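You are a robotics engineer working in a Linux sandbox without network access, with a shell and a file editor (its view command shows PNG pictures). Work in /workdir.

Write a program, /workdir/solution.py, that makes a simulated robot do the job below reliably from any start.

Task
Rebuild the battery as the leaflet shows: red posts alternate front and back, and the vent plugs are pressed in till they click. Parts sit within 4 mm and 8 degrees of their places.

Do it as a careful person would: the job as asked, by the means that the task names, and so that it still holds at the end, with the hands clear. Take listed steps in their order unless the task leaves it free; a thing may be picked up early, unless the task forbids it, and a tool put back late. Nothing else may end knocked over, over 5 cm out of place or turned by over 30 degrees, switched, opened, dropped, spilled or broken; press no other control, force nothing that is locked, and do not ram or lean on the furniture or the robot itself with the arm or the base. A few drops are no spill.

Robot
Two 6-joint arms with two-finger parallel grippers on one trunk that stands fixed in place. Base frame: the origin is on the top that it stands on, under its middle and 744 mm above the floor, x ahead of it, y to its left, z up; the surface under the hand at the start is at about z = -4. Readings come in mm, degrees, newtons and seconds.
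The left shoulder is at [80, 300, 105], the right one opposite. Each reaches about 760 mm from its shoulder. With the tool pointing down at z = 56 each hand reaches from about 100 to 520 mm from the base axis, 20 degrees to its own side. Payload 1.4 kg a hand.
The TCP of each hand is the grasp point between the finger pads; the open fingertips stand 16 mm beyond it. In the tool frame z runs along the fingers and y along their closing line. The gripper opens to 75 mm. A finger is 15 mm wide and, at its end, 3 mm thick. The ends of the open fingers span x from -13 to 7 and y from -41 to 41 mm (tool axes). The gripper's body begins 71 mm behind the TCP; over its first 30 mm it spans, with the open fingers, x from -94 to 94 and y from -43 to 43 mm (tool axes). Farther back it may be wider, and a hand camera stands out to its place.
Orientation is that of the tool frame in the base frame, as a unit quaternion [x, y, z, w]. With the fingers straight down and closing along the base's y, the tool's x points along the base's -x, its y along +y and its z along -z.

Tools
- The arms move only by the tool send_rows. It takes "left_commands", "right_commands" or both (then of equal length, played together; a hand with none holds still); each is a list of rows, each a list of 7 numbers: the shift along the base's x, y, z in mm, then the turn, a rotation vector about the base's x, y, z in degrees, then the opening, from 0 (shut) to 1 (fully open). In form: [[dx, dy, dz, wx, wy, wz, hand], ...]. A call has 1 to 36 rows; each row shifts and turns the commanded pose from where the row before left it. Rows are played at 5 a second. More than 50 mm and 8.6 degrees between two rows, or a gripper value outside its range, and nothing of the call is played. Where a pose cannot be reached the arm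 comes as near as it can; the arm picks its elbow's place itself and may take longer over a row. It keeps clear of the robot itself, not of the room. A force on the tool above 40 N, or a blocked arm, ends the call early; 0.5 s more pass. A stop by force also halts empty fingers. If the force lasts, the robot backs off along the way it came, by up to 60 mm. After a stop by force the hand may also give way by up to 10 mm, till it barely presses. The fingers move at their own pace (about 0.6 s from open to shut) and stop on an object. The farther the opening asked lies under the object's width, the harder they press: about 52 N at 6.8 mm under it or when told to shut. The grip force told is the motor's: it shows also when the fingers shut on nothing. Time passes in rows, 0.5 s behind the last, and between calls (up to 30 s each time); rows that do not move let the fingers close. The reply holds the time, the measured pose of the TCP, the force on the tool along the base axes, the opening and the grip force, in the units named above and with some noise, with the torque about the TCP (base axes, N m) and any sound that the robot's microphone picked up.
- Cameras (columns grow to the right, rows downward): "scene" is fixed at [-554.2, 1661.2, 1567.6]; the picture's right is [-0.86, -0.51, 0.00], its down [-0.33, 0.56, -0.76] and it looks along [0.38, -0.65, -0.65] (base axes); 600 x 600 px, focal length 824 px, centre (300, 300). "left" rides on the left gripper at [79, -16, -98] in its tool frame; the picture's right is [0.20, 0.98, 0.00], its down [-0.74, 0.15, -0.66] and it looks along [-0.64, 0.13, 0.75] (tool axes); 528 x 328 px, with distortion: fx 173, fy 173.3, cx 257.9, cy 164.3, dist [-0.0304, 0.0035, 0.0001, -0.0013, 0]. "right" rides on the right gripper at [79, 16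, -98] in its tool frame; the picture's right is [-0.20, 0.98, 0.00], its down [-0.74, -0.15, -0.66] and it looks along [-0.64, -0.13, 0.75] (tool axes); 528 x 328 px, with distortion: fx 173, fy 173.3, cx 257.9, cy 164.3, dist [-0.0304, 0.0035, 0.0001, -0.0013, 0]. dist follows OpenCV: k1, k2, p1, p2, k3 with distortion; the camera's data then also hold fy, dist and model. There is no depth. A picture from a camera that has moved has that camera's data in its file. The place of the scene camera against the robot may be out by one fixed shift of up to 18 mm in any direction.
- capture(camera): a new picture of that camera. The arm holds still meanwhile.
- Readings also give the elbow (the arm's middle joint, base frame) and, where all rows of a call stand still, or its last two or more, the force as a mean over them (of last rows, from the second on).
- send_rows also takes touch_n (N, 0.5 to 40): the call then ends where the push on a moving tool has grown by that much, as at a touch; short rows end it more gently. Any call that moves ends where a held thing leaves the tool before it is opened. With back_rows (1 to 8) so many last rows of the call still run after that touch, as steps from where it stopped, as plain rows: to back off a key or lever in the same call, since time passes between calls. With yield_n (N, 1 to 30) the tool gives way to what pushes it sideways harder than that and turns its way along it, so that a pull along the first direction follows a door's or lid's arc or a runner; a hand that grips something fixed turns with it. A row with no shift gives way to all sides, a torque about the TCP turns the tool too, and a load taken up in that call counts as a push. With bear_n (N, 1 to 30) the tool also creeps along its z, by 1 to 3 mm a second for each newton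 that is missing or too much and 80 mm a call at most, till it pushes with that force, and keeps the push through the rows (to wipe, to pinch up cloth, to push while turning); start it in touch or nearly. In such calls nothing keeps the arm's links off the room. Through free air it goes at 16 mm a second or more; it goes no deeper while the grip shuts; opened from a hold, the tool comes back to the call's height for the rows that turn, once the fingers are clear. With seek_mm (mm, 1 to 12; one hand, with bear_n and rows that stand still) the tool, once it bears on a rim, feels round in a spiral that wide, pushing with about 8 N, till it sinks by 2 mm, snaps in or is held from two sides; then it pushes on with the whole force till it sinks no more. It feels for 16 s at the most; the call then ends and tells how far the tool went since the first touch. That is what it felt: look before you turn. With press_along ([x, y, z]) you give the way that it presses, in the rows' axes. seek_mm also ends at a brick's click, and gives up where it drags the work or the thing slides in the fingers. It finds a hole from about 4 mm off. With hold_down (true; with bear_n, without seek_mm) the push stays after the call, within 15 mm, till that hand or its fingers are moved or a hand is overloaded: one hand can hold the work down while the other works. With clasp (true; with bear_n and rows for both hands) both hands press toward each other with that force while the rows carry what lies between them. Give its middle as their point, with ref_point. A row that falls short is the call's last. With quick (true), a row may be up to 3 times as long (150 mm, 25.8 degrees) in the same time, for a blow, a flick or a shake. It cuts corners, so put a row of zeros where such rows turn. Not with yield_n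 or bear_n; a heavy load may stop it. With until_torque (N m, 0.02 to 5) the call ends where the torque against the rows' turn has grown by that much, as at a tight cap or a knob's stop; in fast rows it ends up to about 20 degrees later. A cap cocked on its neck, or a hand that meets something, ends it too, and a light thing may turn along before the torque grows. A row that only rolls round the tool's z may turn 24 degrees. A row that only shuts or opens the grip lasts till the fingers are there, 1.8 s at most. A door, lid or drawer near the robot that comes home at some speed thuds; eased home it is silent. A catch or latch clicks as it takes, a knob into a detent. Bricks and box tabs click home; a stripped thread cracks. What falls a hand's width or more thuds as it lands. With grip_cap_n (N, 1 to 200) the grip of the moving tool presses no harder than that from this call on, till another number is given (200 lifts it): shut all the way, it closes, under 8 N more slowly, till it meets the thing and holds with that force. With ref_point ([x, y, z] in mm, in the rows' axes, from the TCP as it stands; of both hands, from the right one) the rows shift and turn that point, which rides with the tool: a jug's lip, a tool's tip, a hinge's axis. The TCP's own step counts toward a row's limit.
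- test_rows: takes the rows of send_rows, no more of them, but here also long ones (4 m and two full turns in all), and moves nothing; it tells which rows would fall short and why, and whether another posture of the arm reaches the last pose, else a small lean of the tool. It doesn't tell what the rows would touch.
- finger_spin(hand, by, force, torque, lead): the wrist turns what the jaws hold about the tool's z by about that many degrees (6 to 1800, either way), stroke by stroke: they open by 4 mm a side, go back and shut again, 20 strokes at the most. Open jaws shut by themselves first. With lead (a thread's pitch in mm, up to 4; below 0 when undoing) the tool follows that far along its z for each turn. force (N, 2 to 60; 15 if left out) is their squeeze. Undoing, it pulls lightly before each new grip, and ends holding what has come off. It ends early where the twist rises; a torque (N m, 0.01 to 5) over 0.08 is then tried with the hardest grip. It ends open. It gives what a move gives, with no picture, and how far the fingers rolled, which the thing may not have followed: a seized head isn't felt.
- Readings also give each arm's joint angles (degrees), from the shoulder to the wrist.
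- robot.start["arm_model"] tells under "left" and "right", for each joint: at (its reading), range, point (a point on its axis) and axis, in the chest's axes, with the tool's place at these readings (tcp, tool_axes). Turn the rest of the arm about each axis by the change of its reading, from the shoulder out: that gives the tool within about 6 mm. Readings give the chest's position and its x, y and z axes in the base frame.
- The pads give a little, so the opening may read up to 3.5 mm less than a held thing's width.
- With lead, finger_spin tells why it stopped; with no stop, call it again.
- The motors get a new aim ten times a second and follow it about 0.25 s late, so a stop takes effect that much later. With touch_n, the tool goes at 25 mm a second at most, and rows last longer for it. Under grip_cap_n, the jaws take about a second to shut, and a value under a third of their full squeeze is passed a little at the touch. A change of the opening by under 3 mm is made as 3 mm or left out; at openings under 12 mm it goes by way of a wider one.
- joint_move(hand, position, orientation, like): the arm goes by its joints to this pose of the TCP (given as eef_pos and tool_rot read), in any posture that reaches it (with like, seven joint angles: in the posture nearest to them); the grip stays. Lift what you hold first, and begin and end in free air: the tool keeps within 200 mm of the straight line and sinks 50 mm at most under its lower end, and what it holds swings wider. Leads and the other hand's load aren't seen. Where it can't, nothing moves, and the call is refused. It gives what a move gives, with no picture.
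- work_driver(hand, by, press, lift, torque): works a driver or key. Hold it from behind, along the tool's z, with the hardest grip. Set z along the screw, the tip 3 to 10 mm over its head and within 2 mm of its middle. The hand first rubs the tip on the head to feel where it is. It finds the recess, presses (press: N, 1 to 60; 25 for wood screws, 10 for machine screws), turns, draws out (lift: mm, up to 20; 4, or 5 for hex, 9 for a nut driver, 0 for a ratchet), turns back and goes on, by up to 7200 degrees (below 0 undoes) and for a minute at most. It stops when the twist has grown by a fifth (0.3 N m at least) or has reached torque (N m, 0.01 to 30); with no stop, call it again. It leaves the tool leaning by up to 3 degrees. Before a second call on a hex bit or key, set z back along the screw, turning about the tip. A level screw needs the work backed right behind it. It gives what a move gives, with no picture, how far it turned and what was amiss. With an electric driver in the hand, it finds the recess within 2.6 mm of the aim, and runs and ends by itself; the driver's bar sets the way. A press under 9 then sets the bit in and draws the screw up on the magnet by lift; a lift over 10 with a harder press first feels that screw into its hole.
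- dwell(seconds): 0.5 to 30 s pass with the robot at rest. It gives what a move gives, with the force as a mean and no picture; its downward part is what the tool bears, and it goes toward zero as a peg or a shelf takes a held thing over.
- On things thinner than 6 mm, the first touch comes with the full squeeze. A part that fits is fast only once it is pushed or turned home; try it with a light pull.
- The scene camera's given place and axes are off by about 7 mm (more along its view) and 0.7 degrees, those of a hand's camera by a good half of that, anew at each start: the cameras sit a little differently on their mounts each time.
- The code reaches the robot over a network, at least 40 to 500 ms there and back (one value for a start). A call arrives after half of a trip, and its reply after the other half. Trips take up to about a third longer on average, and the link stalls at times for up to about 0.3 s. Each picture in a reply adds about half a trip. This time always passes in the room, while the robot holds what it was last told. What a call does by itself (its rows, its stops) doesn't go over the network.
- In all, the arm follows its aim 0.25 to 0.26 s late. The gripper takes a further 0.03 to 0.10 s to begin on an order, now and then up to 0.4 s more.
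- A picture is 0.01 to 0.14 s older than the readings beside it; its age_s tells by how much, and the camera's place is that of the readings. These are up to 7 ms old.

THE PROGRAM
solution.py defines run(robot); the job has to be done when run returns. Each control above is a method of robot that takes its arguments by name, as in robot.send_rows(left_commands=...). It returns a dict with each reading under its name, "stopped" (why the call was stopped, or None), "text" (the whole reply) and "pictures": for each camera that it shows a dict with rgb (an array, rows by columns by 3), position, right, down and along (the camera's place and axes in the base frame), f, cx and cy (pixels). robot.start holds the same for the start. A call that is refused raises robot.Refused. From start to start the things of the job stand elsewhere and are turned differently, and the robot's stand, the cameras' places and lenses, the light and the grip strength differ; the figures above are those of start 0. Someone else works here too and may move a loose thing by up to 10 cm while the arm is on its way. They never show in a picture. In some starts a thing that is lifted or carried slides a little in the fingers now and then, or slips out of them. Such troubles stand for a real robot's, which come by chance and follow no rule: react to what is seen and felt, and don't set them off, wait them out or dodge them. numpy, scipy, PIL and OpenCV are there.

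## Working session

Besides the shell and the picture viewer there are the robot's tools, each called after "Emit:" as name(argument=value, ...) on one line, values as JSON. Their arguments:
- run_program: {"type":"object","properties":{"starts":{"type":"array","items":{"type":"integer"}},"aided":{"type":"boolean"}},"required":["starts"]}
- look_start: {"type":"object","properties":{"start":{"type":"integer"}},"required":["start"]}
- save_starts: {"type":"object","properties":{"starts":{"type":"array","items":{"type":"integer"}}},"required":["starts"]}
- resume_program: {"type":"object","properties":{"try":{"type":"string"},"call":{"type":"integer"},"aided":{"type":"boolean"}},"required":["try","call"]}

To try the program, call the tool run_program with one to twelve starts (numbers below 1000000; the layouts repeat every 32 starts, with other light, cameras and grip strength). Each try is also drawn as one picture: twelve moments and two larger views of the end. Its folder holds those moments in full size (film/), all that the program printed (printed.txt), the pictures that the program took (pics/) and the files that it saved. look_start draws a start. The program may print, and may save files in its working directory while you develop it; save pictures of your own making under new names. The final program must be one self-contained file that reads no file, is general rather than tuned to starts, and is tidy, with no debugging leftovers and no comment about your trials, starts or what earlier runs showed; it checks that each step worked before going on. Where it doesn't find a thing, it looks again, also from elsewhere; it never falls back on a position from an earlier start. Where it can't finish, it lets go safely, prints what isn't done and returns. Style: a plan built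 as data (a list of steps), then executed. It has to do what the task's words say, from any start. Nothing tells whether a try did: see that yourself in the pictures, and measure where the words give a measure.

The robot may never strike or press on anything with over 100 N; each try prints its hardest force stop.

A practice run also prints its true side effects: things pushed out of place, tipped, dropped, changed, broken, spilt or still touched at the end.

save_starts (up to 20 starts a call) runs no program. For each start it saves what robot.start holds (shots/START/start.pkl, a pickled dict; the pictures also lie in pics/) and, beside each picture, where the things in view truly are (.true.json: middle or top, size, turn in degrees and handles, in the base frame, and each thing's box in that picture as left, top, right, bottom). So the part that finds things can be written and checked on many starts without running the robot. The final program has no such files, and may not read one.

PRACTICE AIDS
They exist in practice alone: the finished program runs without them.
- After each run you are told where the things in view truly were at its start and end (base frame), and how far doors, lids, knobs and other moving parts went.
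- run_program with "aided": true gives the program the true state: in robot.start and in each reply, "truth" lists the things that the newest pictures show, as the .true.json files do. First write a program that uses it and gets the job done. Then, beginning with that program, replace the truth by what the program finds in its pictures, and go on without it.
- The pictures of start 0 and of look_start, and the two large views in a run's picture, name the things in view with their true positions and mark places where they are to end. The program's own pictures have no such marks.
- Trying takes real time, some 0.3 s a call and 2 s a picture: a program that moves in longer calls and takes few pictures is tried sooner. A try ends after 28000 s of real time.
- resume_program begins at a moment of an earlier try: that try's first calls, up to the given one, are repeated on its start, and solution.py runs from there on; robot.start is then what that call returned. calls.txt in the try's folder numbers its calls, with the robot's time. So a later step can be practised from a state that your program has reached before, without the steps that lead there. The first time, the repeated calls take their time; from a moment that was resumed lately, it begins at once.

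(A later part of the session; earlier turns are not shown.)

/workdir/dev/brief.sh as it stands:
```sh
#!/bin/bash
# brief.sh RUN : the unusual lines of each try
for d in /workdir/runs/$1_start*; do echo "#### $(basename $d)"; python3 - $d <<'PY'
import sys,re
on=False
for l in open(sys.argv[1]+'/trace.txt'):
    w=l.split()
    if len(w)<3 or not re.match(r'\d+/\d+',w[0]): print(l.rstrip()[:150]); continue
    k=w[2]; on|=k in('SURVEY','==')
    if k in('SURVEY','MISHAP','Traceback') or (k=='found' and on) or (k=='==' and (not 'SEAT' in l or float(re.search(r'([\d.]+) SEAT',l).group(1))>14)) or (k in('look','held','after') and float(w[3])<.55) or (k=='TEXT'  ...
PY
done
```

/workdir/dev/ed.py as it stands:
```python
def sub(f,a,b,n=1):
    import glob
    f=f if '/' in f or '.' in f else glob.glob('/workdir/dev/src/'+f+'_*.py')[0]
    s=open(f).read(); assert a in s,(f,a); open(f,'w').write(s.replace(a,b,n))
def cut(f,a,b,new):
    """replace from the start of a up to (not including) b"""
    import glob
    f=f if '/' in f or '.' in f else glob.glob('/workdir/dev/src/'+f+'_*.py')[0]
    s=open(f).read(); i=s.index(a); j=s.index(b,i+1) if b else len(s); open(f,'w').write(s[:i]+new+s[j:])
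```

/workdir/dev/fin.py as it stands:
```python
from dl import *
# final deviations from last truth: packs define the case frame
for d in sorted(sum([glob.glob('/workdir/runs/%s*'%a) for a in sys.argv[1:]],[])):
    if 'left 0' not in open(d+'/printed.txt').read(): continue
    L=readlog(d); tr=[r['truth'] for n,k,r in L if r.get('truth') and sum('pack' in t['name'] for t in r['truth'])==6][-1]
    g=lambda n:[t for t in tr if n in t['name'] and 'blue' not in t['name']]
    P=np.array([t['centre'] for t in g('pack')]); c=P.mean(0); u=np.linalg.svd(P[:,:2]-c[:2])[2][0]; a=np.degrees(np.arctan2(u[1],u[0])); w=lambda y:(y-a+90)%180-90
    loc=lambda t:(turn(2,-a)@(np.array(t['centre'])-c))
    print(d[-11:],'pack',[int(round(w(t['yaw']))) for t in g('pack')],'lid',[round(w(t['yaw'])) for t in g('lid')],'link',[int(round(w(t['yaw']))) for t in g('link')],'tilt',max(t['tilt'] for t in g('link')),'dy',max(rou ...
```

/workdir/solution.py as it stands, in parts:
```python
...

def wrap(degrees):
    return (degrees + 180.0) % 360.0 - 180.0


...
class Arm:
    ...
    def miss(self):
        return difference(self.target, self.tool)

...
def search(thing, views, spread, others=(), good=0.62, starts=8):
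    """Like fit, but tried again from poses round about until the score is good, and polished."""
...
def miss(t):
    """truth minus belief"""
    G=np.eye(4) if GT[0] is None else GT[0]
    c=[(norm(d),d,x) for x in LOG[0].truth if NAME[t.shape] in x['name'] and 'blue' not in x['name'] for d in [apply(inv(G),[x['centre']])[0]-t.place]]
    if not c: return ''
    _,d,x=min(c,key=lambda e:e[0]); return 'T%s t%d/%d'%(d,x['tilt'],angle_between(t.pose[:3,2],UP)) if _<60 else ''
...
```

Emit:
run_program(starts=[54,143,116,131,101,120,137,117,45,50], aided=true)

```text
start 54: the program ran to its end; ended at 1412 s after 734 calls; force stops 0; side effects: none; picture: runs/038_start54/film.png
truly, at the start (base frame, mm): lead plate pack middle [602.0, 149.0, 50.0], turned 9.0 degrees; lead plate pack middle [354.0, 7.0, 7.0], turned -74.0 degrees; lead plate pack middle [409.0, -203.0, 50.0], turned -50.0 degrees; lead plate pack middle [203.0, 35.0, 50.0], turned -81.0 degrees; lead plate pack middle [428.0, -137.0, 50.0], turned -97.0 degrees; lead plate pack middle [131.0, 142.0, 50.0], turned 137.0 degrees; battery lid middle [429.0, -506.0, 18.0], turned 1.0 degrees; lead link middle [74.0, -551.0, 1.0], turned -164.0 degrees; lead link middle [152.0, -84.0, 1.0], turned -161.0 degrees; lead link middle [155.0, -173.0, 1.0], turned 62.0 degrees; lead link middle [441.0, -339.0, 7.0], turned -101.0 degrees; lead link middle [58.0, -172.0, 1.0], turned -171.0 degrees; plus terminal cover middle [339.0, -338.0, 12.0], turned -2.0 degrees; vent plug middle [299.0, -349.0, 14.0], turned 84.0 degrees; vent plug middle [295.0, -389.0, 14.0], turned 84.0 degrees; vent plug middle [291.0, -428.0, 14.0], turned 84.0 degrees
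truly, at the end (base frame, mm): lead plate pack middle [287.0, -171.0, 56.0], turned -95.0 degrees; lead plate pack middle [285.0, -199.0, 56.0], turned 84.0 degrees; lead plate pack middle [291.0, -142.0, 56.0], turned 84.0 degrees; lead plate pack middle [299.0, -56.0, 56.0], turned -96.0 degrees; lead plate pack middle [294.0, -113.0, 56.0], turned -96.0 degrees; lead plate pack middle [296.0, -84.0, 56.0], turned 85.0 degrees; battery lid middle [291.0, -128.0, 93.0], turned 84.0 degrees; lead link middle [317.0, -130.0, 101.0], turned -96.0 degrees; lead link middle [322.0, -73.0, 101.0], turned 84.0 degrees; lead link middle [263.0, -154.0, 101.0], turned -98.0 degrees; lead link middle [269.0, -96.0, 101.0], turned -94.0 degrees; lead link middle [311.0, -188.0, 101.0], turned 85.0 degrees; plus terminal cover middle [274.0, -55.0, 106.0], turned -29.0 degrees; vent plug middle [284.0, -200.0, 107.0], turned -178.0 degrees; vent plug middle [298.0, -56.0, 107.0], turned 33.0 degrees; vent plug middle [295.0, -85.0, 107.0], turned -169.0 degrees
plate pack of cell 2: it doesn't go in
plate pack of cell 6: the fingers don't get round it
left 0 cpu 157 MB 374

start 143: the program ran to its end; ended at 1273 s after 610 calls; force stops 0; side effects: none; picture: runs/038_start143/film.png
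truly, at the start (base frame, mm): lead plate pack middle [426.0, -3.0, 47.0], turned 174.0 degrees; lead plate pack middle [169.0, -44.0, 47.0], turned 92.0 degrees; lead plate pack middle [435.0, 325.0, 4.0], turned -166.0 degrees; lead plate pack middle [370.0, -18.0, 47.0], turned 15.0 degrees; lead plate pack middle [295.0, 38.0, 47.0], turned -73.0 degrees; lead plate pack middle [424.0, -105.0, 47.0], turned 81.0 degrees; battery lid middle [224.0, -355.0, 10.0], turned 11.0 degrees; lead link middle [528.0, -417.0, 1.0], turned 167.0 degrees; lead link middle [216.0, -111.0, -2.0], turned 122.0 degrees; lead link middle [168.0, -111.0, -2.0], turned -51.0 degrees; lead link middle [382.0, -277.0, 4.0], turned -171.0 degrees; lead link middle [259.0, -526.0, 1.0], turned -111.0 degrees; plus terminal cover middle [623.0, -210.0, 3.0], turned 10.0 degrees; vent plug middle [331.0, -280.0, 11.0], turned 102.0 degrees; vent plug middle [340.0, -319.0, 11.0], turned 102.0 degrees; vent plug middle [348.0, -358.0, 11.0], turned 102.0 degrees
truly, at the end (base frame, mm): lead plate pack middle [321.0, -114.0, 53.0], turned 104.0 degrees; lead plate pack middle [316.0, -86.0, 53.0], turned -76.0 degrees; lead plate pack middle [335.0, -170.0, 53.0], turned 104.0 degrees; lead plate pack middle [330.0, -142.0, 53.0], turned -76.0 degrees; lead plate pack middle [303.0, -29.0, 53.0], turned -76.0 degrees; lead plate pack middle [309.0, -57.0, 53.0], turned 104.0 degrees; battery lid middle [319.0, -100.0, 90.0], turned 103.0 degrees; lead link middle [356.0, -151.0, 98.0], turned -78.0 degrees; lead link middle [330.0, -38.0, 98.0], turned -77.0 degrees; lead link middle [288.0, -78.0, 98.0], turned 102.0 degrees; lead link middle [343.0, -95.0, 98.0], turned 103.0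 degrees; lead link middle [301.0, -134.0, 98.0], turned -76.0 degrees; plus terminal cover middle [279.0, -35.0, 103.0], turned 44.0 degrees; vent plug middle [302.0, -30.0, 104.0], turned 95.0 degrees; vent plug middle [309.0, -58.0, 104.0], turned 48.0 degrees; vent plug middle [315.0, -86.0, 104.0], turned 25.0 degrees
plate pack of cell 5: it doesn't go in
plate pack of cell 5: stopped in row 17 (right hand): the held thing left the tool
link of cells 2 and 3: stopped in row 5 (right hand): the held thing left the tool
left 0 cpu 138 MB 383

start 116: the program ran to its end; ended at 1672 s after 1068 calls; force stops 0; side effects: none; picture: runs/038_start116/film.png
truly, at the start (base frame, mm): lead plate pack middle [182.0, 519.0, 53.0], turned -145.0 degrees; lead plate pack middle [482.0, 284.0, 53.0], turned 113.0 degrees; lead plate pack middle [203.0, 426.0, 53.0], turned -50.0 degrees; lead plate pack middle [624.0, 562.0, 53.0], turned 127.0 degrees; lead plate pack middle [616.0, 473.0, 53.0], turned 46.0 degrees; lead plate pack middle [430.0, 516.0, 61.0], turned 9.0 degrees; battery lid middle [413.0, -45.0, 24.0], turned -100.0 degrees; lead link middle [198.0, 237.0, 3.0], turned 17.0 degrees; lead link middle [145.0, 261.0, 3.0], turned -81.0 degrees; lead link middle [73.0, 101.0, 3.0], turned -39.0 degrees; lead link middle [298.0, -173.0, 6.0], turned -14.0 degrees; lead link middle [156.0, 137.0, 3.0], turned -54.0 degrees; plus terminal cover middle [292.0, 90.0, 15.0], turned -111.0 degrees; vent plug middle [353.0, 96.0, 14.0], turned 130.0 degrees; vent plug middle [330.0, 30.0, 16.0], turned 80.0 degrees; vent plug middle [324.0, -9.0, 16.0], turned 80.0 degrees
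truly, at the end (base frame, mm): lead plate pack middle [336.0, 237.0, 59.0], turned 80.0 degrees; lead plate pack middle [345.0, 293.0, 59.0], turned 81.0 degrees; lead plate pack middle [350.0, 322.0, 59.0], turned -100.0 degrees; lead plate pack middle [332.0, 209.0, 59.0], turned -100.0 degrees; lead plate pack middle [325.0, 180.0, 59.0], turned 81.0 degrees; lead plate pack middle [341.0, 266.0, 59.0], turned -99.0 degrees; battery lid middle [338.0, 251.0, 96.0], turned -100.0 degrees; lead link middle [373.0, 304.0, 103.0], turned 83.0 degrees; lead link middle [309.0, 227.0, 103.0], turned -100.0 degrees; lead link middle [362.0, 247.0, 103.0], turned 80.0 degrees; lead link middle [353.0, 190.0, 103.0], turned -99.0 degrees; lead link middle [318.0, 283.0, 103.0], turned -99.0 degrees; plus terminal cover middle [325.0, 327.0, 109.0], turned -120.0 degrees; vent plug middle [350.0, 322.0, 109.0], turned 121.0 degrees; vent plug middle [345.0, 294.0, 109.0], turned 162.0 degrees; vent plug middle [340.0, 265.0, 109.0], turned 161.0 degrees
plate pack of cell 4: it doesn't go in
plate pack of cell 6: the fingers don't get round it
plate pack of cell 6: the fingers don't get round it
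plate pack of cell 6: the fingers don't get round it
left 0 cpu 208 MB 413

start 131: the program ran to its end; ended at 924 s after 510 calls; force stops 0; side effects: none; picture: runs/038_start131/film.png
truly, at the start (base frame, mm): lead plate pack middle [184.0, 313.0, 18.0], turned -15.0 degrees; lead plate pack middle [317.0, 473.0, 62.0], turned 162.0 degrees; lead plate pack middle [158.0, 133.0, 54.0], turned -64.0 degrees; lead plate pack middle [409.0, 281.0, 54.0], turned -74.0 degrees; lead plate pack middle [93.0, 490.0, 54.0], turned 169.0 degrees; lead plate pack middle [357.0, 346.0, 58.0], turned -149.0 degrees; battery lid middle [414.0, 10.0, 23.0], turned 83.0 degrees; lead link middle [421.0, -253.0, 5.0], turned 153.0 degrees; lead link middle [159.0, -60.0, 5.0], turned 99.0 degrees; lead link middle [218.0, -68.0, 11.0], turned 112.0 degrees; lead link middle [381.0, 166.0, 5.0], turned -135.0 degrees; lead link middle [60.0, -102.0, 5.0], turned 61.0 degrees; plus terminal cover middle [180.0, 30.0, 10.0], turned -172.0 degrees; vent plug middle [302.0, 83.0, 10.0], turned -117.0 degrees; vent plug middle [320.0, -14.0, 18.0], turned 92.0 degrees; vent plug middle [322.0, -54.0, 18.0], turned 92.0 degrees
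truly, at the end (base frame, mm): lead plate pack middle [286.0, 132.0, 60.0], turned 92.0 degrees; lead plate pack middle [283.0, 188.0, 60.0], turned 92.0 degrees; lead plate pack middle [282.0, 247.0, 60.0], turned 92.0 degrees; lead plate pack middle [283.0, 218.0, 60.0], turned -88.0 degrees; lead plate pack middle [285.0, 161.0, 60.0], turned -88.0 degrees; lead plate pack middle [281.0, 277.0, 60.0], turned -88.0 degrees; battery lid middle [283.0, 204.0, 97.0], turned 93.0 degrees; lead link middle [310.0, 148.0, 105.0], turned -87.0 degrees; lead link middle [257.0, 231.0, 105.0], turned -88.0 degrees; lead link middle [306.0, 263.0, 105.0], turned 92.0 degrees; lead link middle [308.0, 205.0, 105.0], turned -88.0 degrees; lead link middle [259.0, 174.0, 105.0], turned 93.0 degrees; plus terminal cover middle [255.0, 275.0, 110.0], turned -78.0 degrees; vent plug middle [280.0, 276.0, 111.0], turned -137.0 degrees; vent plug middle [281.0, 247.0, 111.0], turned -175.0 degrees; vent plug middle [282.0, 218.0, 111.0], turned -175.0 degrees
left 0 cpu 129 MB 363

start 101: the program ran to its end; ended at 1124 s after 596 calls; force stops 0; side effects: none; picture: runs/038_start101/film.png
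truly, at the start (base frame, mm): lead plate pack middle [477.0, 402.0, 51.0], turned -21.0 degrees; lead plate pack middle [307.0, 228.0, 51.0], turned 107.0 degrees; lead plate pack middle [395.0, 178.0, 51.0], turned 110.0 degrees; lead plate pack middle [426.0, 290.0, 8.0], turned 9.0 degrees; lead plate pack middle [100.0, 47.0, 51.0], turned -78.0 degrees; lead plate pack middle [228.0, 336.0, 59.0], turned -175.0 degrees; battery lid middle [456.0, -170.0, 22.0], turned -79.0 degrees; lead link middle [183.0, -79.0, 1.0], turned 134.0 degrees; lead link middle [386.0, 87.0, 1.0], turned 110.0 degrees; lead link middle [192.0, -242.0, 1.0], turned -105.0 degrees; lead link middle [354.0, -332.0, 6.0], turned 102.0 degrees; plus terminal cover middle [304.0, -353.0, 4.0], turned -179.0 degrees; vent plug middle [352.0, -129.0, 14.0], turned 101.0 degrees; vent plug middle [360.0, -169.0, 14.0], turned 101.0 degrees; vent plug middle [367.0, -208.0, 14.0], turned 101.0 degrees; vent plug middle [375.0, -247.0, 14.0], turned 101.0 degrees
truly, at the end (base frame, mm): lead plate pack middle [278.0, 94.0, 57.0], turned -79.0 degrees; lead plate pack middle [271.0, 123.0, 57.0], turned 101.0 degrees; lead plate pack middle [282.0, 66.0, 57.0], turned 102.0 degrees; lead plate pack middle [294.0, 10.0, 57.0], turned 101.0 degrees; lead plate pack middle [287.0, 38.0, 57.0], turned -79.0 degrees; lead plate pack middle [265.0, 151.0, 57.0], turned -78.0 degrees; battery lid middle [279.0, 80.0, 94.0], turned -79.0 degrees; lead link middle [249.0, 104.0, 101.0], turned 101.0 degrees; lead link middle [293.0, 141.0, 101.0], turned 100.0 degrees; lead link middle [260.0, 47.0, 101.0], turned -81.0 degrees; lead link middle [304.0, 85.0, 101.0], turned -82.0 degrees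; lead link middle [315.0, 29.0, 101.0], turned 105.0 degrees; plus terminal cover middle [241.0, 147.0, 107.0], turned -155.0 degrees; vent plug middle [293.0, 9.0, 107.0], turned 68.0 degrees; vent plug middle [266.0, 152.0, 107.0], turned -115.0 degrees; vent plug middle [271.0, 123.0, 107.0], turned 67.0 degrees
plate pack of cell 6: stopped in row 5 (left hand): the held thing left the tool
left 0 cpu 149 MB 364

start 120: the program ran to its end; ended at 988 s after 513 calls; force stops 0; side effects: none; picture: runs/038_start120/film.png
truly, at the start (base frame, mm): lead plate pack middle [484.0, 109.0, 49.0], turned 169.0 degrees; lead plate pack middle [113.0, 140.0, 49.0], turned 152.0 degrees; lead plate pack middle [396.0, -202.0, 49.0], turned -73.0 degrees; lead plate pack middle [142.0, -11.0, 49.0], turned -47.0 degrees; lead plate pack middle [150.0, -207.0, 49.0], turned 18.0 degrees; lead plate pack middle [414.0, -51.0, 49.0], turned 21.0 degrees; battery lid middle [391.0, -442.0, 20.0], turned -91.0 degrees; lead link middle [358.0, -68.0, 0.0], turned -99.0 degrees; lead link middle [407.0, -277.0, 0.0], turned 177.0 degrees; lead link middle [280.0, -636.0, 0.0], turned 178.0 degrees; lead link middle [368.0, -637.0, 0.0], turned 160.0 degrees; plus terminal cover middle [197.0, -390.0, 12.0], turned -172.0 degrees; vent plug middle [299.0, -282.0, 5.0], turned 175.0 degrees; vent plug middle [298.0, -380.0, 13.0], turned 89.0 degrees; vent plug middle [297.0, -420.0, 13.0], turned 89.0 degrees; vent plug middle [296.0, -460.0, 13.0], turned 89.0 degrees
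truly, at the end (base frame, mm): lead plate pack middle [271.0, -231.0, 55.0], turned 89.0 degrees; lead plate pack middle [274.0, -116.0, 55.0], turned 90.0 degrees; lead plate pack middle [272.0, -145.0, 55.0], turned -90.0 degrees; lead plate pack middle [273.0, -203.0, 55.0], turned -90.0 degrees; lead plate pack middle [273.0, -173.0, 55.0], turned 89.0 degrees; battery lid middle [273.0, -160.0, 92.0], turned -91.0 degrees; lead link middle [296.0, -218.0, 100.0], turned 86.0 degrees; lead link middle [298.0, -102.0, 100.0], turned 89.0 degrees; lead link middle [298.0, -160.0, 100.0], turned -90.0 degrees; lead link middle [249.0, -131.0, 100.0], turned -93.0 degrees; lead link middle [248.0, -189.0, 100.0], turned -92.0 degrees; plus terminal cover middle [249.0, -87.0, 106.0], turned 95.0 degrees; vent plug middle [274.0, -87.0, 106.0], turned -142.0 degrees; vent plug middle [274.0, -116.0, 106.0], turned -2.0 degrees; vent plug middle [273.0, -145.0, 106.0], turned -2.0 degrees; vent plug middle [272.0, -174.0, 106.0], turned 21.0 degrees
left 0 cpu 123 MB 383

start 137: the program ran to its end; ended at 976 s after 552 calls; force stops 0; side effects: none; picture: runs/038_start137/film.png
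truly, at the start (base frame, mm): lead plate pack middle [168.0, 515.0, 46.0], turned 130.0 degrees; lead plate pack middle [421.0, 470.0, 46.0], turned -49.0 degrees; lead plate pack middle [227.0, 714.0, 51.0], turned 80.0 degrees; lead plate pack middle [536.0, 697.0, 46.0], turned -132.0 degrees; lead plate pack middle [545.0, 614.0, 46.0], turned -117.0 degrees; lead plate pack middle [166.0, 409.0, 46.0], turned 83.0 degrees; battery lid middle [421.0, 5.0, 16.0], turned 112.0 degrees; lead link middle [227.0, 360.0, -3.0], turned -103.0 degrees; lead link middle [417.0, 161.0, 3.0], turned 28.0 degrees; lead link middle [121.0, 209.0, -3.0], turned 23.0 degrees; lead link middle [254.0, 32.0, 3.0], turned 156.0 degrees; lead link middle [420.0, 291.0, -3.0], turned -2.0 degrees; plus terminal cover middle [131.0, 123.0, 2.0], turned 129.0 degrees; vent plug middle [420.0, 237.0, 2.0], turned -101.0 degrees; vent plug middle [328.0, 148.0, 10.0], turned 85.0 degrees; vent plug middle [325.0, 108.0, 10.0], turned 85.0 degrees
truly, at the end (base frame, mm): lead plate pack middle [317.0, 355.0, 52.0], turned 85.0 degrees; lead plate pack middle [325.0, 441.0, 52.0], turned -96.0 degrees; lead plate pack middle [320.0, 382.0, 52.0], turned -95.0 degrees; lead plate pack middle [312.0, 297.0, 52.0], turned 85.0 degrees; lead plate pack middle [314.0, 325.0, 52.0], turned -95.0 degrees; lead plate pack middle [323.0, 412.0, 52.0], turned 85.0 degrees; battery lid middle [319.0, 368.0, 89.0], turned -95.0 degrees; lead link middle [338.0, 309.0, 97.0], turned -95.0 degrees; lead link middle [290.0, 342.0, 97.0], turned 84.0 degrees; lead link middle [343.0, 366.0, 97.0], turned 84.0 degrees; lead link middle [296.0, 399.0, 97.0], turned -95.0 degrees; lead link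 middle [349.0, 424.0, 97.0], turned 85.0 degrees; plus terminal cover middle [299.0, 443.0, 102.0], turned 123.0 degrees; vent plug middle [325.0, 441.0, 103.0], turned -174.0 degrees; vent plug middle [323.0, 412.0, 103.0], turned 12.0 degrees; vent plug middle [320.0, 383.0, 103.0], turned 11.0 degrees
link of cells 2 and 3: the fingers don't get round it
left 0 cpu 123 MB 383

start 117: the program ran to its end; ended at 1208 s after 592 calls; force stops 0; side effects: none; picture: runs/038_start117/film.png
truly, at the start (base frame, mm): lead plate pack middle [151.0, 174.0, 51.0], turned 110.0 degrees; lead plate pack middle [443.0, 41.0, 51.0], turned -172.0 degrees; lead plate pack middle [300.0, 149.0, 51.0], turned 68.0 degrees; lead plate pack middle [449.0, 378.0, 51.0], turned -98.0 degrees; lead plate pack middle [430.0, 270.0, 59.0], turned -96.0 degrees; lead plate pack middle [150.0, -23.0, 51.0], turned -117.0 degrees; battery lid middle [394.0, -273.0, 22.0], turned -95.0 degrees; lead link middle [197.0, -278.0, 7.0], turned 107.0 degrees; lead link middle [415.0, -24.0, 1.0], turned 7.0 degrees; lead link middle [500.0, -357.0, 1.0], turned -3.0 degrees; lead link middle [153.0, -362.0, 1.0], turned -85.0 degrees; lead link middle [250.0, -117.0, 5.0], turned 71.0 degrees; plus terminal cover middle [268.0, -418.0, 7.0], turned -178.0 degrees; vent plug middle [308.0, -166.0, 14.0], turned 85.0 degrees; vent plug middle [305.0, -206.0, 14.0], turned 85.0 degrees; vent plug middle [301.0, -246.0, 14.0], turned 85.0 degrees
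truly, at the end (base frame, mm): lead plate pack middle [293.0, 31.0, 57.0], turned -95.0 degrees; lead plate pack middle [299.0, 88.0, 57.0], turned -95.0 degrees; lead plate pack middle [296.0, 60.0, 57.0], turned 85.0 degrees; lead plate pack middle [287.0, -55.0, 57.0], turned 85.0 degrees; lead plate pack middle [289.0, -27.0, 57.0], turned -95.0 degrees; lead plate pack middle [290.0, 2.0, 57.0], turned 84.0 degrees; battery lid middle [291.0, 16.0, 94.0], turned -95.0 degrees; lead link middle [315.0, 14.0, 101.0], turned 85.0 degrees; lead link middle [322.0, 71.0, 101.0], turned 85.0 degrees; lead link middle [269.0, 47.0, 101.0], turned -95.0 degrees; lead link middle [264.0, -11.0, 101.0], turned 85.0 degrees; lead link middle [312.0, -44.0, 101.0], turned 86.0 degrees; plus terminal cover middle [274.0, 90.0, 107.0], turned 116.0 degrees; vent plug middle [297.0, 88.0, 108.0], turned 102.0 degrees; vent plug middle [295.0, 59.0, 108.0], turned -100.0 degrees; vent plug middle [292.0, 30.0, 108.0], turned 80.0 degrees
link of cells 4 and 5: the fingers don't get round it
link of cells 4 and 5: it is not where it was
left 0 cpu 133 MB 375

start 45: the program ran to its end; ended at 1267 s after 684 calls; force stops 0; side effects: none; picture: runs/038_start45/film.png
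truly, at the start (base frame, mm): lead plate pack middle [184.0, 475.0, 55.0], turned 119.0 degrees; lead plate pack middle [498.0, 361.0, 12.0], turned -133.0 degrees; lead plate pack middle [207.0, 384.0, 55.0], turned 58.0 degrees; lead plate pack middle [634.0, 611.0, 55.0], turned -137.0 degrees; lead plate pack middle [502.0, 226.0, 55.0], turned 19.0 degrees; lead plate pack middle [260.0, 559.0, 55.0], turned -29.0 degrees; battery lid middle [445.0, -14.0, 26.0], turned -99.0 degrees; lead link middle [316.0, 146.0, 10.0], turned -134.0 degrees; lead link middle [447.0, 287.0, 5.0], turned 70.0 degrees; lead link middle [108.0, -44.0, 5.0], turned 68.0 degrees; lead link middle [233.0, 28.0, 9.0], turned -75.0 degrees; lead link middle [285.0, 0.0, 11.0], turned -5.0 degrees; plus terminal cover middle [402.0, -208.0, 11.0], turned -132.0 degrees; vent plug middle [368.0, 100.0, 18.0], turned 81.0 degrees; vent plug middle [362.0, 61.0, 18.0], turned 81.0 degrees; vent plug middle [355.0, 21.0, 18.0], turned 81.0 degrees
truly, at the end (base frame, mm): lead plate pack middle [365.0, 267.0, 61.0], turned 81.0 degrees; lead plate pack middle [355.0, 210.0, 61.0], turned 81.0 degrees; lead plate pack middle [359.0, 239.0, 61.0], turned -99.0 degrees; lead plate pack middle [373.0, 325.0, 61.0], turned 81.0 degrees; lead plate pack middle [369.0, 296.0, 61.0], turned -99.0 degrees; battery lid middle [367.0, 282.0, 98.0], turned -99.0 degrees; lead link middle [337.0, 256.0, 105.0], turned 77.0 degrees; lead link middle [382.0, 221.0, 105.0], turned 82.0 degrees; lead link middle [391.0, 279.0, 105.0], turned -98.0 degrees; lead link middle [400.0, 336.0, 105.0], turned 81.0 degrees; lead link middle [346.0, 315.0, 105.0], turned 81.0 degrees; plus terminal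 cover middle [352.0, 358.0, 111.0], turned -59.0 degrees; vent plug middle [378.0, 354.0, 112.0], turned -63.0 degrees; vent plug middle [374.0, 325.0, 112.0], turned 162.0 degrees; vent plug middle [369.0, 297.0, 112.0], turned 162.0 degrees; vent plug middle [365.0, 268.0, 112.0], turned 162.0 degrees
plate pack of cell 6: the fingers don't get round it
plate pack of cell 6: the fingers don't get round it
link of cells 3 and 4: stopped in row 4 (left hand): the held thing left the tool
left 0 cpu 154 MB 364

start 50: the program ran to its end; ended at 1043 s after 581 calls; force stops 0; side effects: none; picture: runs/038_start50/film.png
truly, at the start (base frame, mm): lead plate pack middle [36.0, 544.0, 54.0], turned 127.0 degrees; lead plate pack middle [235.0, 695.0, 62.0], turned -88.0 degrees; lead plate pack middle [150.0, 448.0, 54.0], turned -44.0 degrees; lead plate pack middle [501.0, 728.0, 54.0], turned -9.0 degrees; lead plate pack middle [466.0, 615.0, 11.0], turned -2.0 degrees; lead plate pack middle [165.0, 528.0, 54.0], turned 73.0 degrees; battery lid middle [483.0, 122.0, 22.0], turned -155.0 degrees; lead link middle [397.0, 367.0, 4.0], turned 19.0 degrees; lead link middle [380.0, 282.0, 10.0], turned 113.0 degrees; lead link middle [445.0, 250.0, 10.0], turned -95.0 degrees; lead link middle [176.0, 302.0, 4.0], turned 40.0 degrees; lead link middle [71.0, 171.0, 4.0], turned 53.0 degrees; plus terminal cover middle [104.0, 110.0, 10.0], turned 160.0 degrees; vent plug middle [380.0, 422.0, 9.0], turned 31.0 degrees; vent plug middle [332.0, 215.0, 17.0], turned 93.0 degrees; vent plug middle [334.0, 175.0, 17.0], turned 93.0 degrees
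truly, at the end (base frame, mm): lead plate pack middle [286.0, 477.0, 59.0], turned 94.0 degrees; lead plate pack middle [287.0, 449.0, 59.0], turned -87.0 degrees; lead plate pack middle [290.0, 419.0, 59.0], turned 94.0 degrees; lead plate pack middle [292.0, 390.0, 59.0], turned -86.0 degrees; lead plate pack middle [295.0, 362.0, 59.0], turned 94.0 degrees; lead plate pack middle [283.0, 506.0, 59.0], turned -86.0 degrees; battery lid middle [289.0, 433.0, 97.0], turned -86.0 degrees; lead link middle [261.0, 460.0, 104.0], turned 93.0 degrees; lead link middle [309.0, 493.0, 104.0], turned 94.0 degrees; lead link middle [313.0, 435.0, 104.0], turned 94.0 degrees; lead link middle [317.0, 378.0, 104.0], turned -85.0 degrees; lead link middle [266.0, 402.0, 104.0], turned -87.0 degrees; plus terminal cover middle [259.0, 504.0, 110.0], turned -162.0 degrees; vent plug middle [284.0, 505.0, 110.0], turned -117.0 degrees; vent plug middle [286.0, 477.0, 110.0], turned 7.0 degrees; vent plug middle [288.0, 448.0, 110.0], turned -173.0 degrees
left 0 cpu 127 MB 364
```

```bash
cd /workdir/dev; ./brief.sh 038 | cut -c1-130; python3 fin.py 038
```

```text
#### 038_start101
97/64 t71 SURVEY 20 matched 19 rms [0.3 0.6 1.0] cpu 101 low [] 
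125/70 t160 held 0.53 [-0.1 0.7 0.1 0.8 -0.3 0.2] T[ 0.6 -2.0 1.9] t1/0 24.00 
128/71 t165 held 0.54 [ 0.5 0.2 -0.5 -0.2 0.4 -0.4] T[ 0.4 -2.3 2.0] t0/0 24.00 
167/79 t235 held 0.54 [-1.6 0.7 1.2 1.3 -1.6 0.6] T[-0.8 -2.5 1.9] t0/1 24.00 
178/81 t255 == pack 5 right [93.5 46.0 54.2] w23 tilt 0>0 0.79 relay part 0>0 
216/88 t331 == pack 6 left [420.0 291.1 11.1] w59 tilt 29>29 9.91 posts part 90>90 
227/90 t353 MISHAP stopped in row 5 (left hand): the held thing left the tool 
260/104 t400 found pack [427.9 331.2 12.1] 90.47 0.67 T[ 0.6 -0.2 -0.3] t90/90 
260/104 t400 == pack 6 left [427.9 331.2 12.1] w59 tilt 40>50 13.93 posts part 90>0 
548/143 t1013 == plus terminal cover right [ 297.5 -352.2 8.7] w17 tilt 0>0 1.70 relay part 89>90 
568/146 t1060 == plus terminal cover left [ 170.2 -160.0 8.5] w17 tilt 44>45 14.10 SEAT part 89>0 
#### 038_start116
97/64 t68 SURVEY 20 matched 18 rms [0.4 0.6 0.3] cpu 94 low [('case', np.float64(0.55))] 
130/71 t163 held 0.54 [ 1.3 0.0 -0.8 -0.0 1.0 -0.4] T[-0.3 -1.4 0.8] t1/1 23.80 
164/78 t227 held 0.52 [ 1.0 0.5 -0.7 0.6 -1.1 -0.0] T[ 1.1 0.9 -0.1] t0/0 23.80 
191/83 t284 MISHAP it doesn't go in 
228/98 t334 found pack [170.7 520.7 54.2] 0.81 0.66 T[-0.4 0.6 1.0] t0/0 
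251/102 t385 == pack 5 left [615.5 571.3 55.2] w23 tilt 40>40 10.98 relay part 0>0 
290/109 t462 == pack 6 left [608.8 481.4 55.0] w23 tilt 40>40 9.84 relay part 0>0 
298/110 t481 MISHAP the fingers don't get round it 
328/124 t521 found pack [611.4 480.7 54.2] 1.39 0.57 T[-2.4 1.8 1.0] t0/1 
427/188 t608 found pack [610.9 479.7 53.9] 1.10 0.55 T[-1.9 2.8 1.2] t0/1 
427/188 t608 found link [ 303.0 -169.8 7.0] 92.56 0.57 T[-0.0 0.4 1.2] t90/92 
427/188 t608 == pack 6 left [610.9 479.7 53.9] w23 tilt 45>45 15.59 relay part 0>0 
437/189 t660 MISHAP the fingers don't get round it 
466/203 t700 found pack [608.9 480.6 56.8] 0.74 0.55 T[ 0.2 1.8 -1.7] t0/0 
466/203 t700 == pack 6 left [608.9 480.6 56.8] w23 tilt 45>45 18.81 relay part 0>0 
475/204 t731 MISHAP the fingers don't get round it 
505/218 t772 found pack [610.9 480.4 54.7] 0.89 0.56 T[-0.9 1.1 0.4] t0/0 
505/218 t772 == pack 6 left [610.9 480.4 54.7] w23 tilt 40>40 23.11 relay part 0>0 
620/238 t1006 == link of cells 4 and 5 left [142.9 262.7 6.0] w16 tilt 15>0 19.48 SEAT part 0>0 
732/305 t1106 found link [ 304.8 -168.9 6.9] 3.43 0.47 T[-1.8 -0.4 1.2] t90/3 
831/369 t1199 found link [ 303.0 -169.6 6.9] 88.60 0.56 T[-0.0 0.2 1.2] t90/88 
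831/369 t1199 == link of cells 5 and 6 right [ 303.0 -169.6 6.9] w45 tilt 29>35 6.21 relay part 89>25 
876/386 t1296 found link [184.3 176.4 5.4] 4.39 0.67 T[ 0.3 0.1 -0.3] t0/4 
#### 038_start117
97/64 t85 SURVEY 20 matched 16 rms [0.4 0.5 0.3] cpu 93 low [] 
192/84 t324 == pack 6 left [444.2 379.1 54.5] w23 tilt 10>10 1.05 relay part 0>0 
306/105 t572 MISHAP the fingers don't get round it 
335/119 t625 found link [ 247.6 -116.9 9.2] 9.77 0.76 T[-0.1 0.3 -0.0] t10/9 
335/119 t625 == link of cells 4 and 5 right [ 151.8 -361.2 5.4] w16 tilt 14>0 17.42 SEAT part 0>0 
339/120 t645 look 0.45 [ 3.4 2.1 -0.5 -1.2 0.8 -1.9] T[-1.9 28.1 0.3] t0/1 
339/120 t645 MISHAP it is not where it was 
368/134 t691 found link [ 153.4 -330.8 5.2] 1.23 0.82 T[-0.1 -0.2 -0.0] t0/1 
368/134 t691 == link of cells 4 and 5 right [ 153.4 -330.8 5.2] w16 tilt 14>0 18.60 SEAT part 0>0 
388/137 t748 == link of cells 5 and 6 left [ 247.6 -116.9 9.2] w16 tilt 12>19 10.79 relay part 9>0 
#### 038_start120
97/64 t89 SURVEY 20 matched 18 rms [0.5 0.7 0.5] cpu 100 low [] 
153/76 t231 == pack 4 right [ 151.9 -209.3 54.2] w23 tilt 0>0 2.32 relay part 0>0 
206/87 t335 == pack 6 left [483.3 107.7 53.2] w23 tilt 0>0 0.96 relay part 0>0 
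218/90 t368 held 0.53 [-0.2 0.1 0.1 0.0 -0.3 -0.0] T[1.4 2.8 0.1] t1/0 23.80 
#### 038_start131
97/64 t70 SURVEY 20 matched 17 rms [0.4 0.4 0.5] cpu 102 low [('case', np.float64(0.58))] 
125/70 t161 held 0.50 [-0.9 -0.3 0.3 -0.4 -0.9 -0.5] T[0.5 0.7 0.8] t0/0 23.80 
128/71 t170 held 0.53 [ 1.1 -0.1 -0.4 0.1 1.1 0.0] T[ 1.0 -1.4 0.9] t1/1 23.80 
161/78 t226 held 0.53 [-0.5 -0.2 0.2 -0.1 -0.6 -0.3] T[ 1.7 -1.2 0.6] t1/0 23.80 
164/79 t233 held 0.54 [ 1.1 -0.2 -0.6 0.2 0.6 -0.0] T[ 0.7 -0.7 0.4] t1/1 23.80 
172/80 t248 == pack 5 left [ 88.5 489.9 55.2] w23 tilt 0>0 0.98 relay part 0>0 
208/87 t320 == pack 6 left [180.7 313.0 19.2] w9 tilt 32>59 20.88 posts part 91>0 
231/92 t364 held 0.53 [ 0.3 -0.1 -0.7 0.3 -0.0 -0.4] T[-0.9 0.2 0.6] t1/0 23.80 
#### 038_start137
97/64 t70 SURVEY 20 matched 16 rms [0.8 1.6 0.3] cpu 94 low [] 
175/80 t252 == pack 5 left [545.9 614.9 54.0] w23 tilt 40>40 6.92 relay part 0>0 
214/87 t335 == pack 6 left [536.8 697.3 54.3] w59 tilt 50>50 12.73 posts part 0>0 
299/102 t502 MISHAP the fingers don't get round it 
329/116 t546 found link [417.5 163.9 11.5] 4.56 0.65 T[ 1.3 -0.3 0.1] t0/4 
#### 038_start143
97/64 t104 SURVEY 20 matched 18 rms [0.4 0.6 0.5] cpu 100 low [('case', np.float64(0.58))] 
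127/70 t199 held 0.53 [ 1.0 0.9 0.1 0.2 0.3 -0.0] T[-0.5 -1.0 -0.1] t0/0 23.80 
130/71 t206 held 0.54 [ 0.0 -0.2 -0.0 0.1 -0.0 0.5] T[-0.1 0.1 0.6] t0/0 23.80 
175/80 t308 == pack 5 right [365.2 -19.8 55.1] w59 tilt 9>10 5.72 posts part 0>0 
227/90 t423 MISHAP it doesn't go in 
229/90 t429 MISHAP stopped in row 17 (right hand): the held thing left the tool 
260/104 t482 found pack [ 201.0 -201.5 54.7] 0.27 0.65 T[-0.3 0.2 0.0] t0/0 
279/108 t532 == pack 6 left [432.9 321.3 11.8] w9 tilt 14>14 32.59 posts part 90>90 
361/125 t732 MISHAP stopped in row 5 (right hand): the held thing left the tool 
394/139 t788 found link [182.3 -94.1 4.6] 2.25 0.66 T[-0.9 0.9 1.1] t0/2 
#### 038_start45
97/64 t74 SURVEY 20 matched 16 rms [0.6 0.4 1.0] cpu 98 low [('case', np.float64(0.57))] 
128/71 t168 held 0.52 [ 1.3 -0.1 -0.6 -0.3 1.2 -0.4] T[ 0.2 -1.5 2.0] t1/0 23.80 
175/81 t256 held 0.54 [ 1.1 -0.1 -0.8 0.2 0.7 -0.0] T[-0.3 -0.5 1.5] t1/0 23.80 
181/82 t267 == pack 5 left [621.9 615.7 53.3] w59 tilt 60>59 16.27 posts part 0>0 
216/89 t337 == pack 6 left [489.5 365.1 12.1] w71 tilt 10>10 11.05 relay part 90>90 
222/90 t350 MISHAP the fingers don't get round it 
252/104 t396 found pack [489.7 364.0 10.9] 90.93 0.64 T[-0.0 0.8 0.8] t90/90 
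252/104 t396 == pack 6 left [489.7 364.0 10.9] w71 tilt 40>40 17.94 relay part 90>90 
263/105 t434 MISHAP the fingers don't get round it 
292/119 t476 found pack [491.0 362.5 11.1] 90.89 0.66 T[-0.3 1.4 0.7] t90/90 
292/119 t476 == pack 6 left [491.0 362.5 11.1] w71 tilt 10>10 25.39 relay part 89>90 
311/122 t524 == pack 6 left [250.0 400.0 11.4] w59 tilt 40>50 15.22 posts part 90>0 
409/140 t724 MISHAP stopped in row 4 (left hand): the held thing left the tool 
442/154 t775 found link [147.7 -45.8 4.8] 1.68 0.69 T[-0.2 -0.4 0.0] t0/1 
480/160 t872 == link of cells 5 and 6 left [440.4 290.3 7.9] w45 tilt 9>10 5.77 relay part 0>0 
#### 038_start50
97/64 t72 SURVEY 20 matched 16 rms [0.5 0.4 0.3] cpu 90 low [] 
151/76 t204 == pack 4 left [149.9 448.7 55.5] w23 tilt 0>0 1.88 relay part 0>0 
176/82 t252 held 0.54 [ 1.2 -0.1 -0.7 0.0 1.0 0.0] T[-0.3 0.0 0.0] t1/0 23.80 
182/83 t262 == pack 5 left [501.7 728.0 55.8] w23 tilt 49>50 11.54 relay part 0>0 
216/90 t325 == pack 6 left [467.9 615.5 12.0] w59 tilt 29>29 11.01 posts part 90>90 
232/93 t360 == pack 6 right [150.0 40.0 11.4] w59 tilt 40>50 13.42 posts part 90>0 
236/94 t377 == pack 6 right [149.3 33.4 10.8] w59 tilt 40>50 13.85 posts part 90>0 
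342/114 t593 == link of cells 4 and 5 left [ 71.4 171.1 5.7] w16 tilt 14>0 16.11 SEAT part 0>0 
361/117 t633 == link of cells 5 and 6 left [176.2 303.0 5.3] w16 tilt 15>10 12.88 relay part 0>0 
#### 038_start54
97/64 t78 SURVEY 20 matched 17 rms [0.5 0.7 0.3] cpu 104 low [] 
160/75 t238 MISHAP it doesn't go in 
198/90 t300 found pack [127.3 122.6 54.8] 0.67 0.68 T[-0.4 1.3 0.0] t0/0 
237/98 t376 == pack 4 right [ 402.7 -200.7 54.8] w23 tilt 0>0 0.93 relay part 0>0 
271/105 t443 == pack 5 left [595.3 149.3 55.2] w59 tilt 49>50 16.94 posts part 0>0 
311/112 t533 == pack 6 right [347.7 8.8 12.3] w71 tilt 0>0 11.45 relay part 90>90 
317/113 t552 MISHAP the fingers don't get round it 
348/127 t606 found pack [347.2 9.3 12.5] 91.06 0.72 T[ 0.7 -0.4 -0.7] t90/91 
348/127 t606 == pack 6 left [347.2 9.3 12.5] w71 tilt 0>0 13.83 relay part 90>90 
399/144 t712 found pack [169.7 24.3 12.6] 91.43 0.67 T[ 0.3 1.6 -0.8] t90/91 
399/144 t712 == pack 6 left [169.7 24.3 12.6] w59 tilt 30>59 15.50 posts part 90>0 
532/167 t1002 == link of cells 5 and 6 left [ 52.0 -170.2 5.5] w16 tilt 19>19 7.28 relay part 0>0 
672/182 t1286 == vent plug of cell 6 right [ 291.6 -241.3 10.9] w17 tilt 45>19 11.24 relay part 180>115 
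38_start101 pack [0, 0, 1, 0, 0, 1] lid [0] link [0, -1, -2, -3, 4] tilt 0 dy 0.6 dz [44, 44, 44, 44, 44]
38_start116 pack [0, 1, 0, 0, 1, 1] lid [0] link [3, 0, 0, 1, 1] tilt 0 dy 0.8 dz [44, 44, 44, 44, 44]
38_start117 pack [0, 0, 0, 0, 0, -1] lid [0] link [0, 0, 0, 0, 1] tilt 0 dy 2.2 dz [44, 44, 44, 44, 44]
38_start120 pack [0, 1, 1, 1, 0, 0] lid [0] link [-3, 0, 1, -2, -1] tilt 0 dy 0.8 dz [45, 45, 45, 45, 45]
38_start131 pack [0, 0, 0, 0, 0, 0] lid [1] link [1, 0, 0, 0, 1] tilt 0 dy 0.4 dz [45, 45, 45, 45, 45]
38_start137 pack [0, -1, 0, 0, 0, 0] lid [0] link [0, -1, -1, 0, 0] tilt 0 dy 0.9 dz [45, 45, 45, 45, 45]
38_start143 pack [1, 1, 1, 1, 1, 1] lid [0] link [-1, 0, -1, 0, 1] tilt 0 dy 0.6 dz [45, 45, 45, 45, 45]
038_start45 pack [0, 0, 0, 0, 0, 0] lid [0] link [-4, 1, 1, 0, 0] tilt 0 dy 0.5 dz [44, 44, 44, 44, 44]
038_start50 pack [-1, -2, -1, -1, -1, -1] lid [-1] link [-2, -1, -1, 0, -2] tilt 0 dy 1.4 dz [45, 45, 45, 45, 45]
038_start54 pack [1, 0, 0, 0, 0, 1] lid [0] link [0, 0, -2, 2, 1] tilt 0 dy 1.2 dz [45, 45, 45, 45, 45]
```

```bash
cd /workdir/dev; cat > final.py <<'E'
import glob,re,ast,collections
s=''.join(open(f).read() for f in sorted(glob.glob('/workdir/dev/src/*.py')))
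s=''.join(l for l in s.splitlines(True) if '#DEV' not in l)
open('/workdir/solution.py','w').write(s); t=ast.parse(s)
words=collections.Counter(re.findall(r'\w+',s))
names={n.name for n in ast.walk(t) if isinstance(n,(ast.FunctionDef,ast.ClassDef))}|{n.id for n in ast.walk(t) if isinstance(n,ast.Name) and isinstance(n.ctx,ast.Store)}|{(a.asname or a.name) for n in ast.walk(t) if isinstance(n,(ast.Import,ast.ImportFrom)) for a in n.names}|{n.attr for n in ast.walk(t) if isinstance(n,ast.Attribute) and isinstance(n.ctx,ast.Store)}
print('unused',[n for n in names if words[n]<2],'lines',s.count('\n'),'longest',max(map(len,s.splitlines())),'over120',sum(len(l)>120 for l in s.splitlines()),[w for w in ('trace','snap','miss(','dump','open(','pickle','debug') if re.search(r'\b'+re.escape(w),s)])
E
python3 final.py; grep -n "snap\|debug" ../solution.py; cat src/a_geometry.py | sed -n 1,75p
```

```text
unused ['wrap', 'run'] lines 2331 longest 139 over120 40 ['snap', 'miss(']
765:        self.clicked = (self.clicked or "snap" in heard or "click" in heard) and "pop" not in heard
"""Rebuilds the battery: six plate packs, the lid, five links, six vent plugs and the plus cover.

Both hand cameras first survey the bench. The survey calibrates the arms and yields a model of the
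bench and its parts. The plan, a list of steps, is then carried out: each part is looked at, taken,
measured in the fingers, set in its place and checked there.
"""
from contextlib import suppress
from copy import copy
from dataclasses import dataclass, field, replace

import cv2
import numpy as np
from scipy import ndimage, sparse
from scipy.sparse.csgraph import connected_components
from scipy.spatial import ConvexHull
from scipy.spatial.transform import Rotation

cv2.setNumThreads(1)

# --------------------------------------------------------------------------------------------------
# Geometry and the arms' kinematics (mm and degrees; poses are 4 x 4 matrices in the base frame)
# --------------------------------------------------------------------------------------------------

SIDE = {"left": 1.0, "right": -1.0}
UP = np.array([0.0, 0.0, 1.0])
TOOL_DOWN = np.diag([-1.0, 1.0, -1.0])
UPPER_ARM, FOREARM, WRIST_DROP = 264.0, np.array([245.0, 0.0, 60.0]), 74.0
WRIST_TO_TCP = np.array([44.0, 0.0, 166.3])
JOINT_LOW = np.array([-140.0, -86.0, 30.0, -86.0, -86.0, -116.5])
JOINT_HIGH = np.array([140.0, 116.0, 173.0, 87.0, 86.0, 116.5])
JOINT_STOPS = np.array([[-147.0, -87.9, 24.0, -87.9, -87.9, -117.9], [147.0, 117.9, 174.9, 87.9, 87.9, 117.9]])
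HIGH = np.array([0.0, -5.0, 85.0, 80.0, 0.0, 0.0])
FULL_OPENING = 75.0
AREA = np.array([[-180.0, -900.0], [810.0, 990.0]])


def turn(axis, degrees):
    """Rotation matrices about a coordinate axis (0, 1 or 2), for one angle or an array of them."""
    angle = np.radians(degrees)
    i, j = (axis + 1) % 3, (axis + 2) % 3
    rot = np.zeros(np.shape(angle) + (3, 3))
    rot[..., axis, axis] = 1.0
    rot[..., i, i] = rot[..., j, j] = np.cos(angle)
    rot[..., j, i] = np.sin(angle)
    rot[..., i, j] = -rot[..., j, i]
    return rot


def pose(rot=np.eye(3), place=(0.0, 0.0, 0.0)):
    out = np.zeros(np.broadcast_shapes(np.shape(rot)[:-2], np.shape(place)[:-1]) + (4, 4))
    out[..., :3, :3], out[..., :3, 3], out[..., 3, 3] = rot, place, 1.0
    return out


def shift(x=0.0, y=0.0, z=0.0):
    return pose(place=(x, y, z))


def fan(widest, step):
    return np.arange(-widest, min(widest + 1.0, 180.0), step)


def lifted(frame, height):
    return pose(frame[..., :3, :3], frame[..., :3, 3] + np.multiply.outer(height, UP))


def inv(frame):
    return np.linalg.inv(frame)


def apply(frame, points):
    """Points (n x 3) given in a frame, or in each of several frames, in the outer axes."""
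    return np.asarray(points) @ np.swapaxes(frame[..., :3, :3], -1, -2) + frame[..., None, :3, 3]
```

```bash
cd /workdir/dev; python3 - <<'E'
from ed import *
cut('a','def wrap(','def ','')
E
python3 final.py; cp -r src old/src14; cp ../solution.py old/final1.py
```

```text
unused ['run'] lines 2327 longest 139 over120 40 ['snap', 'miss(']
```

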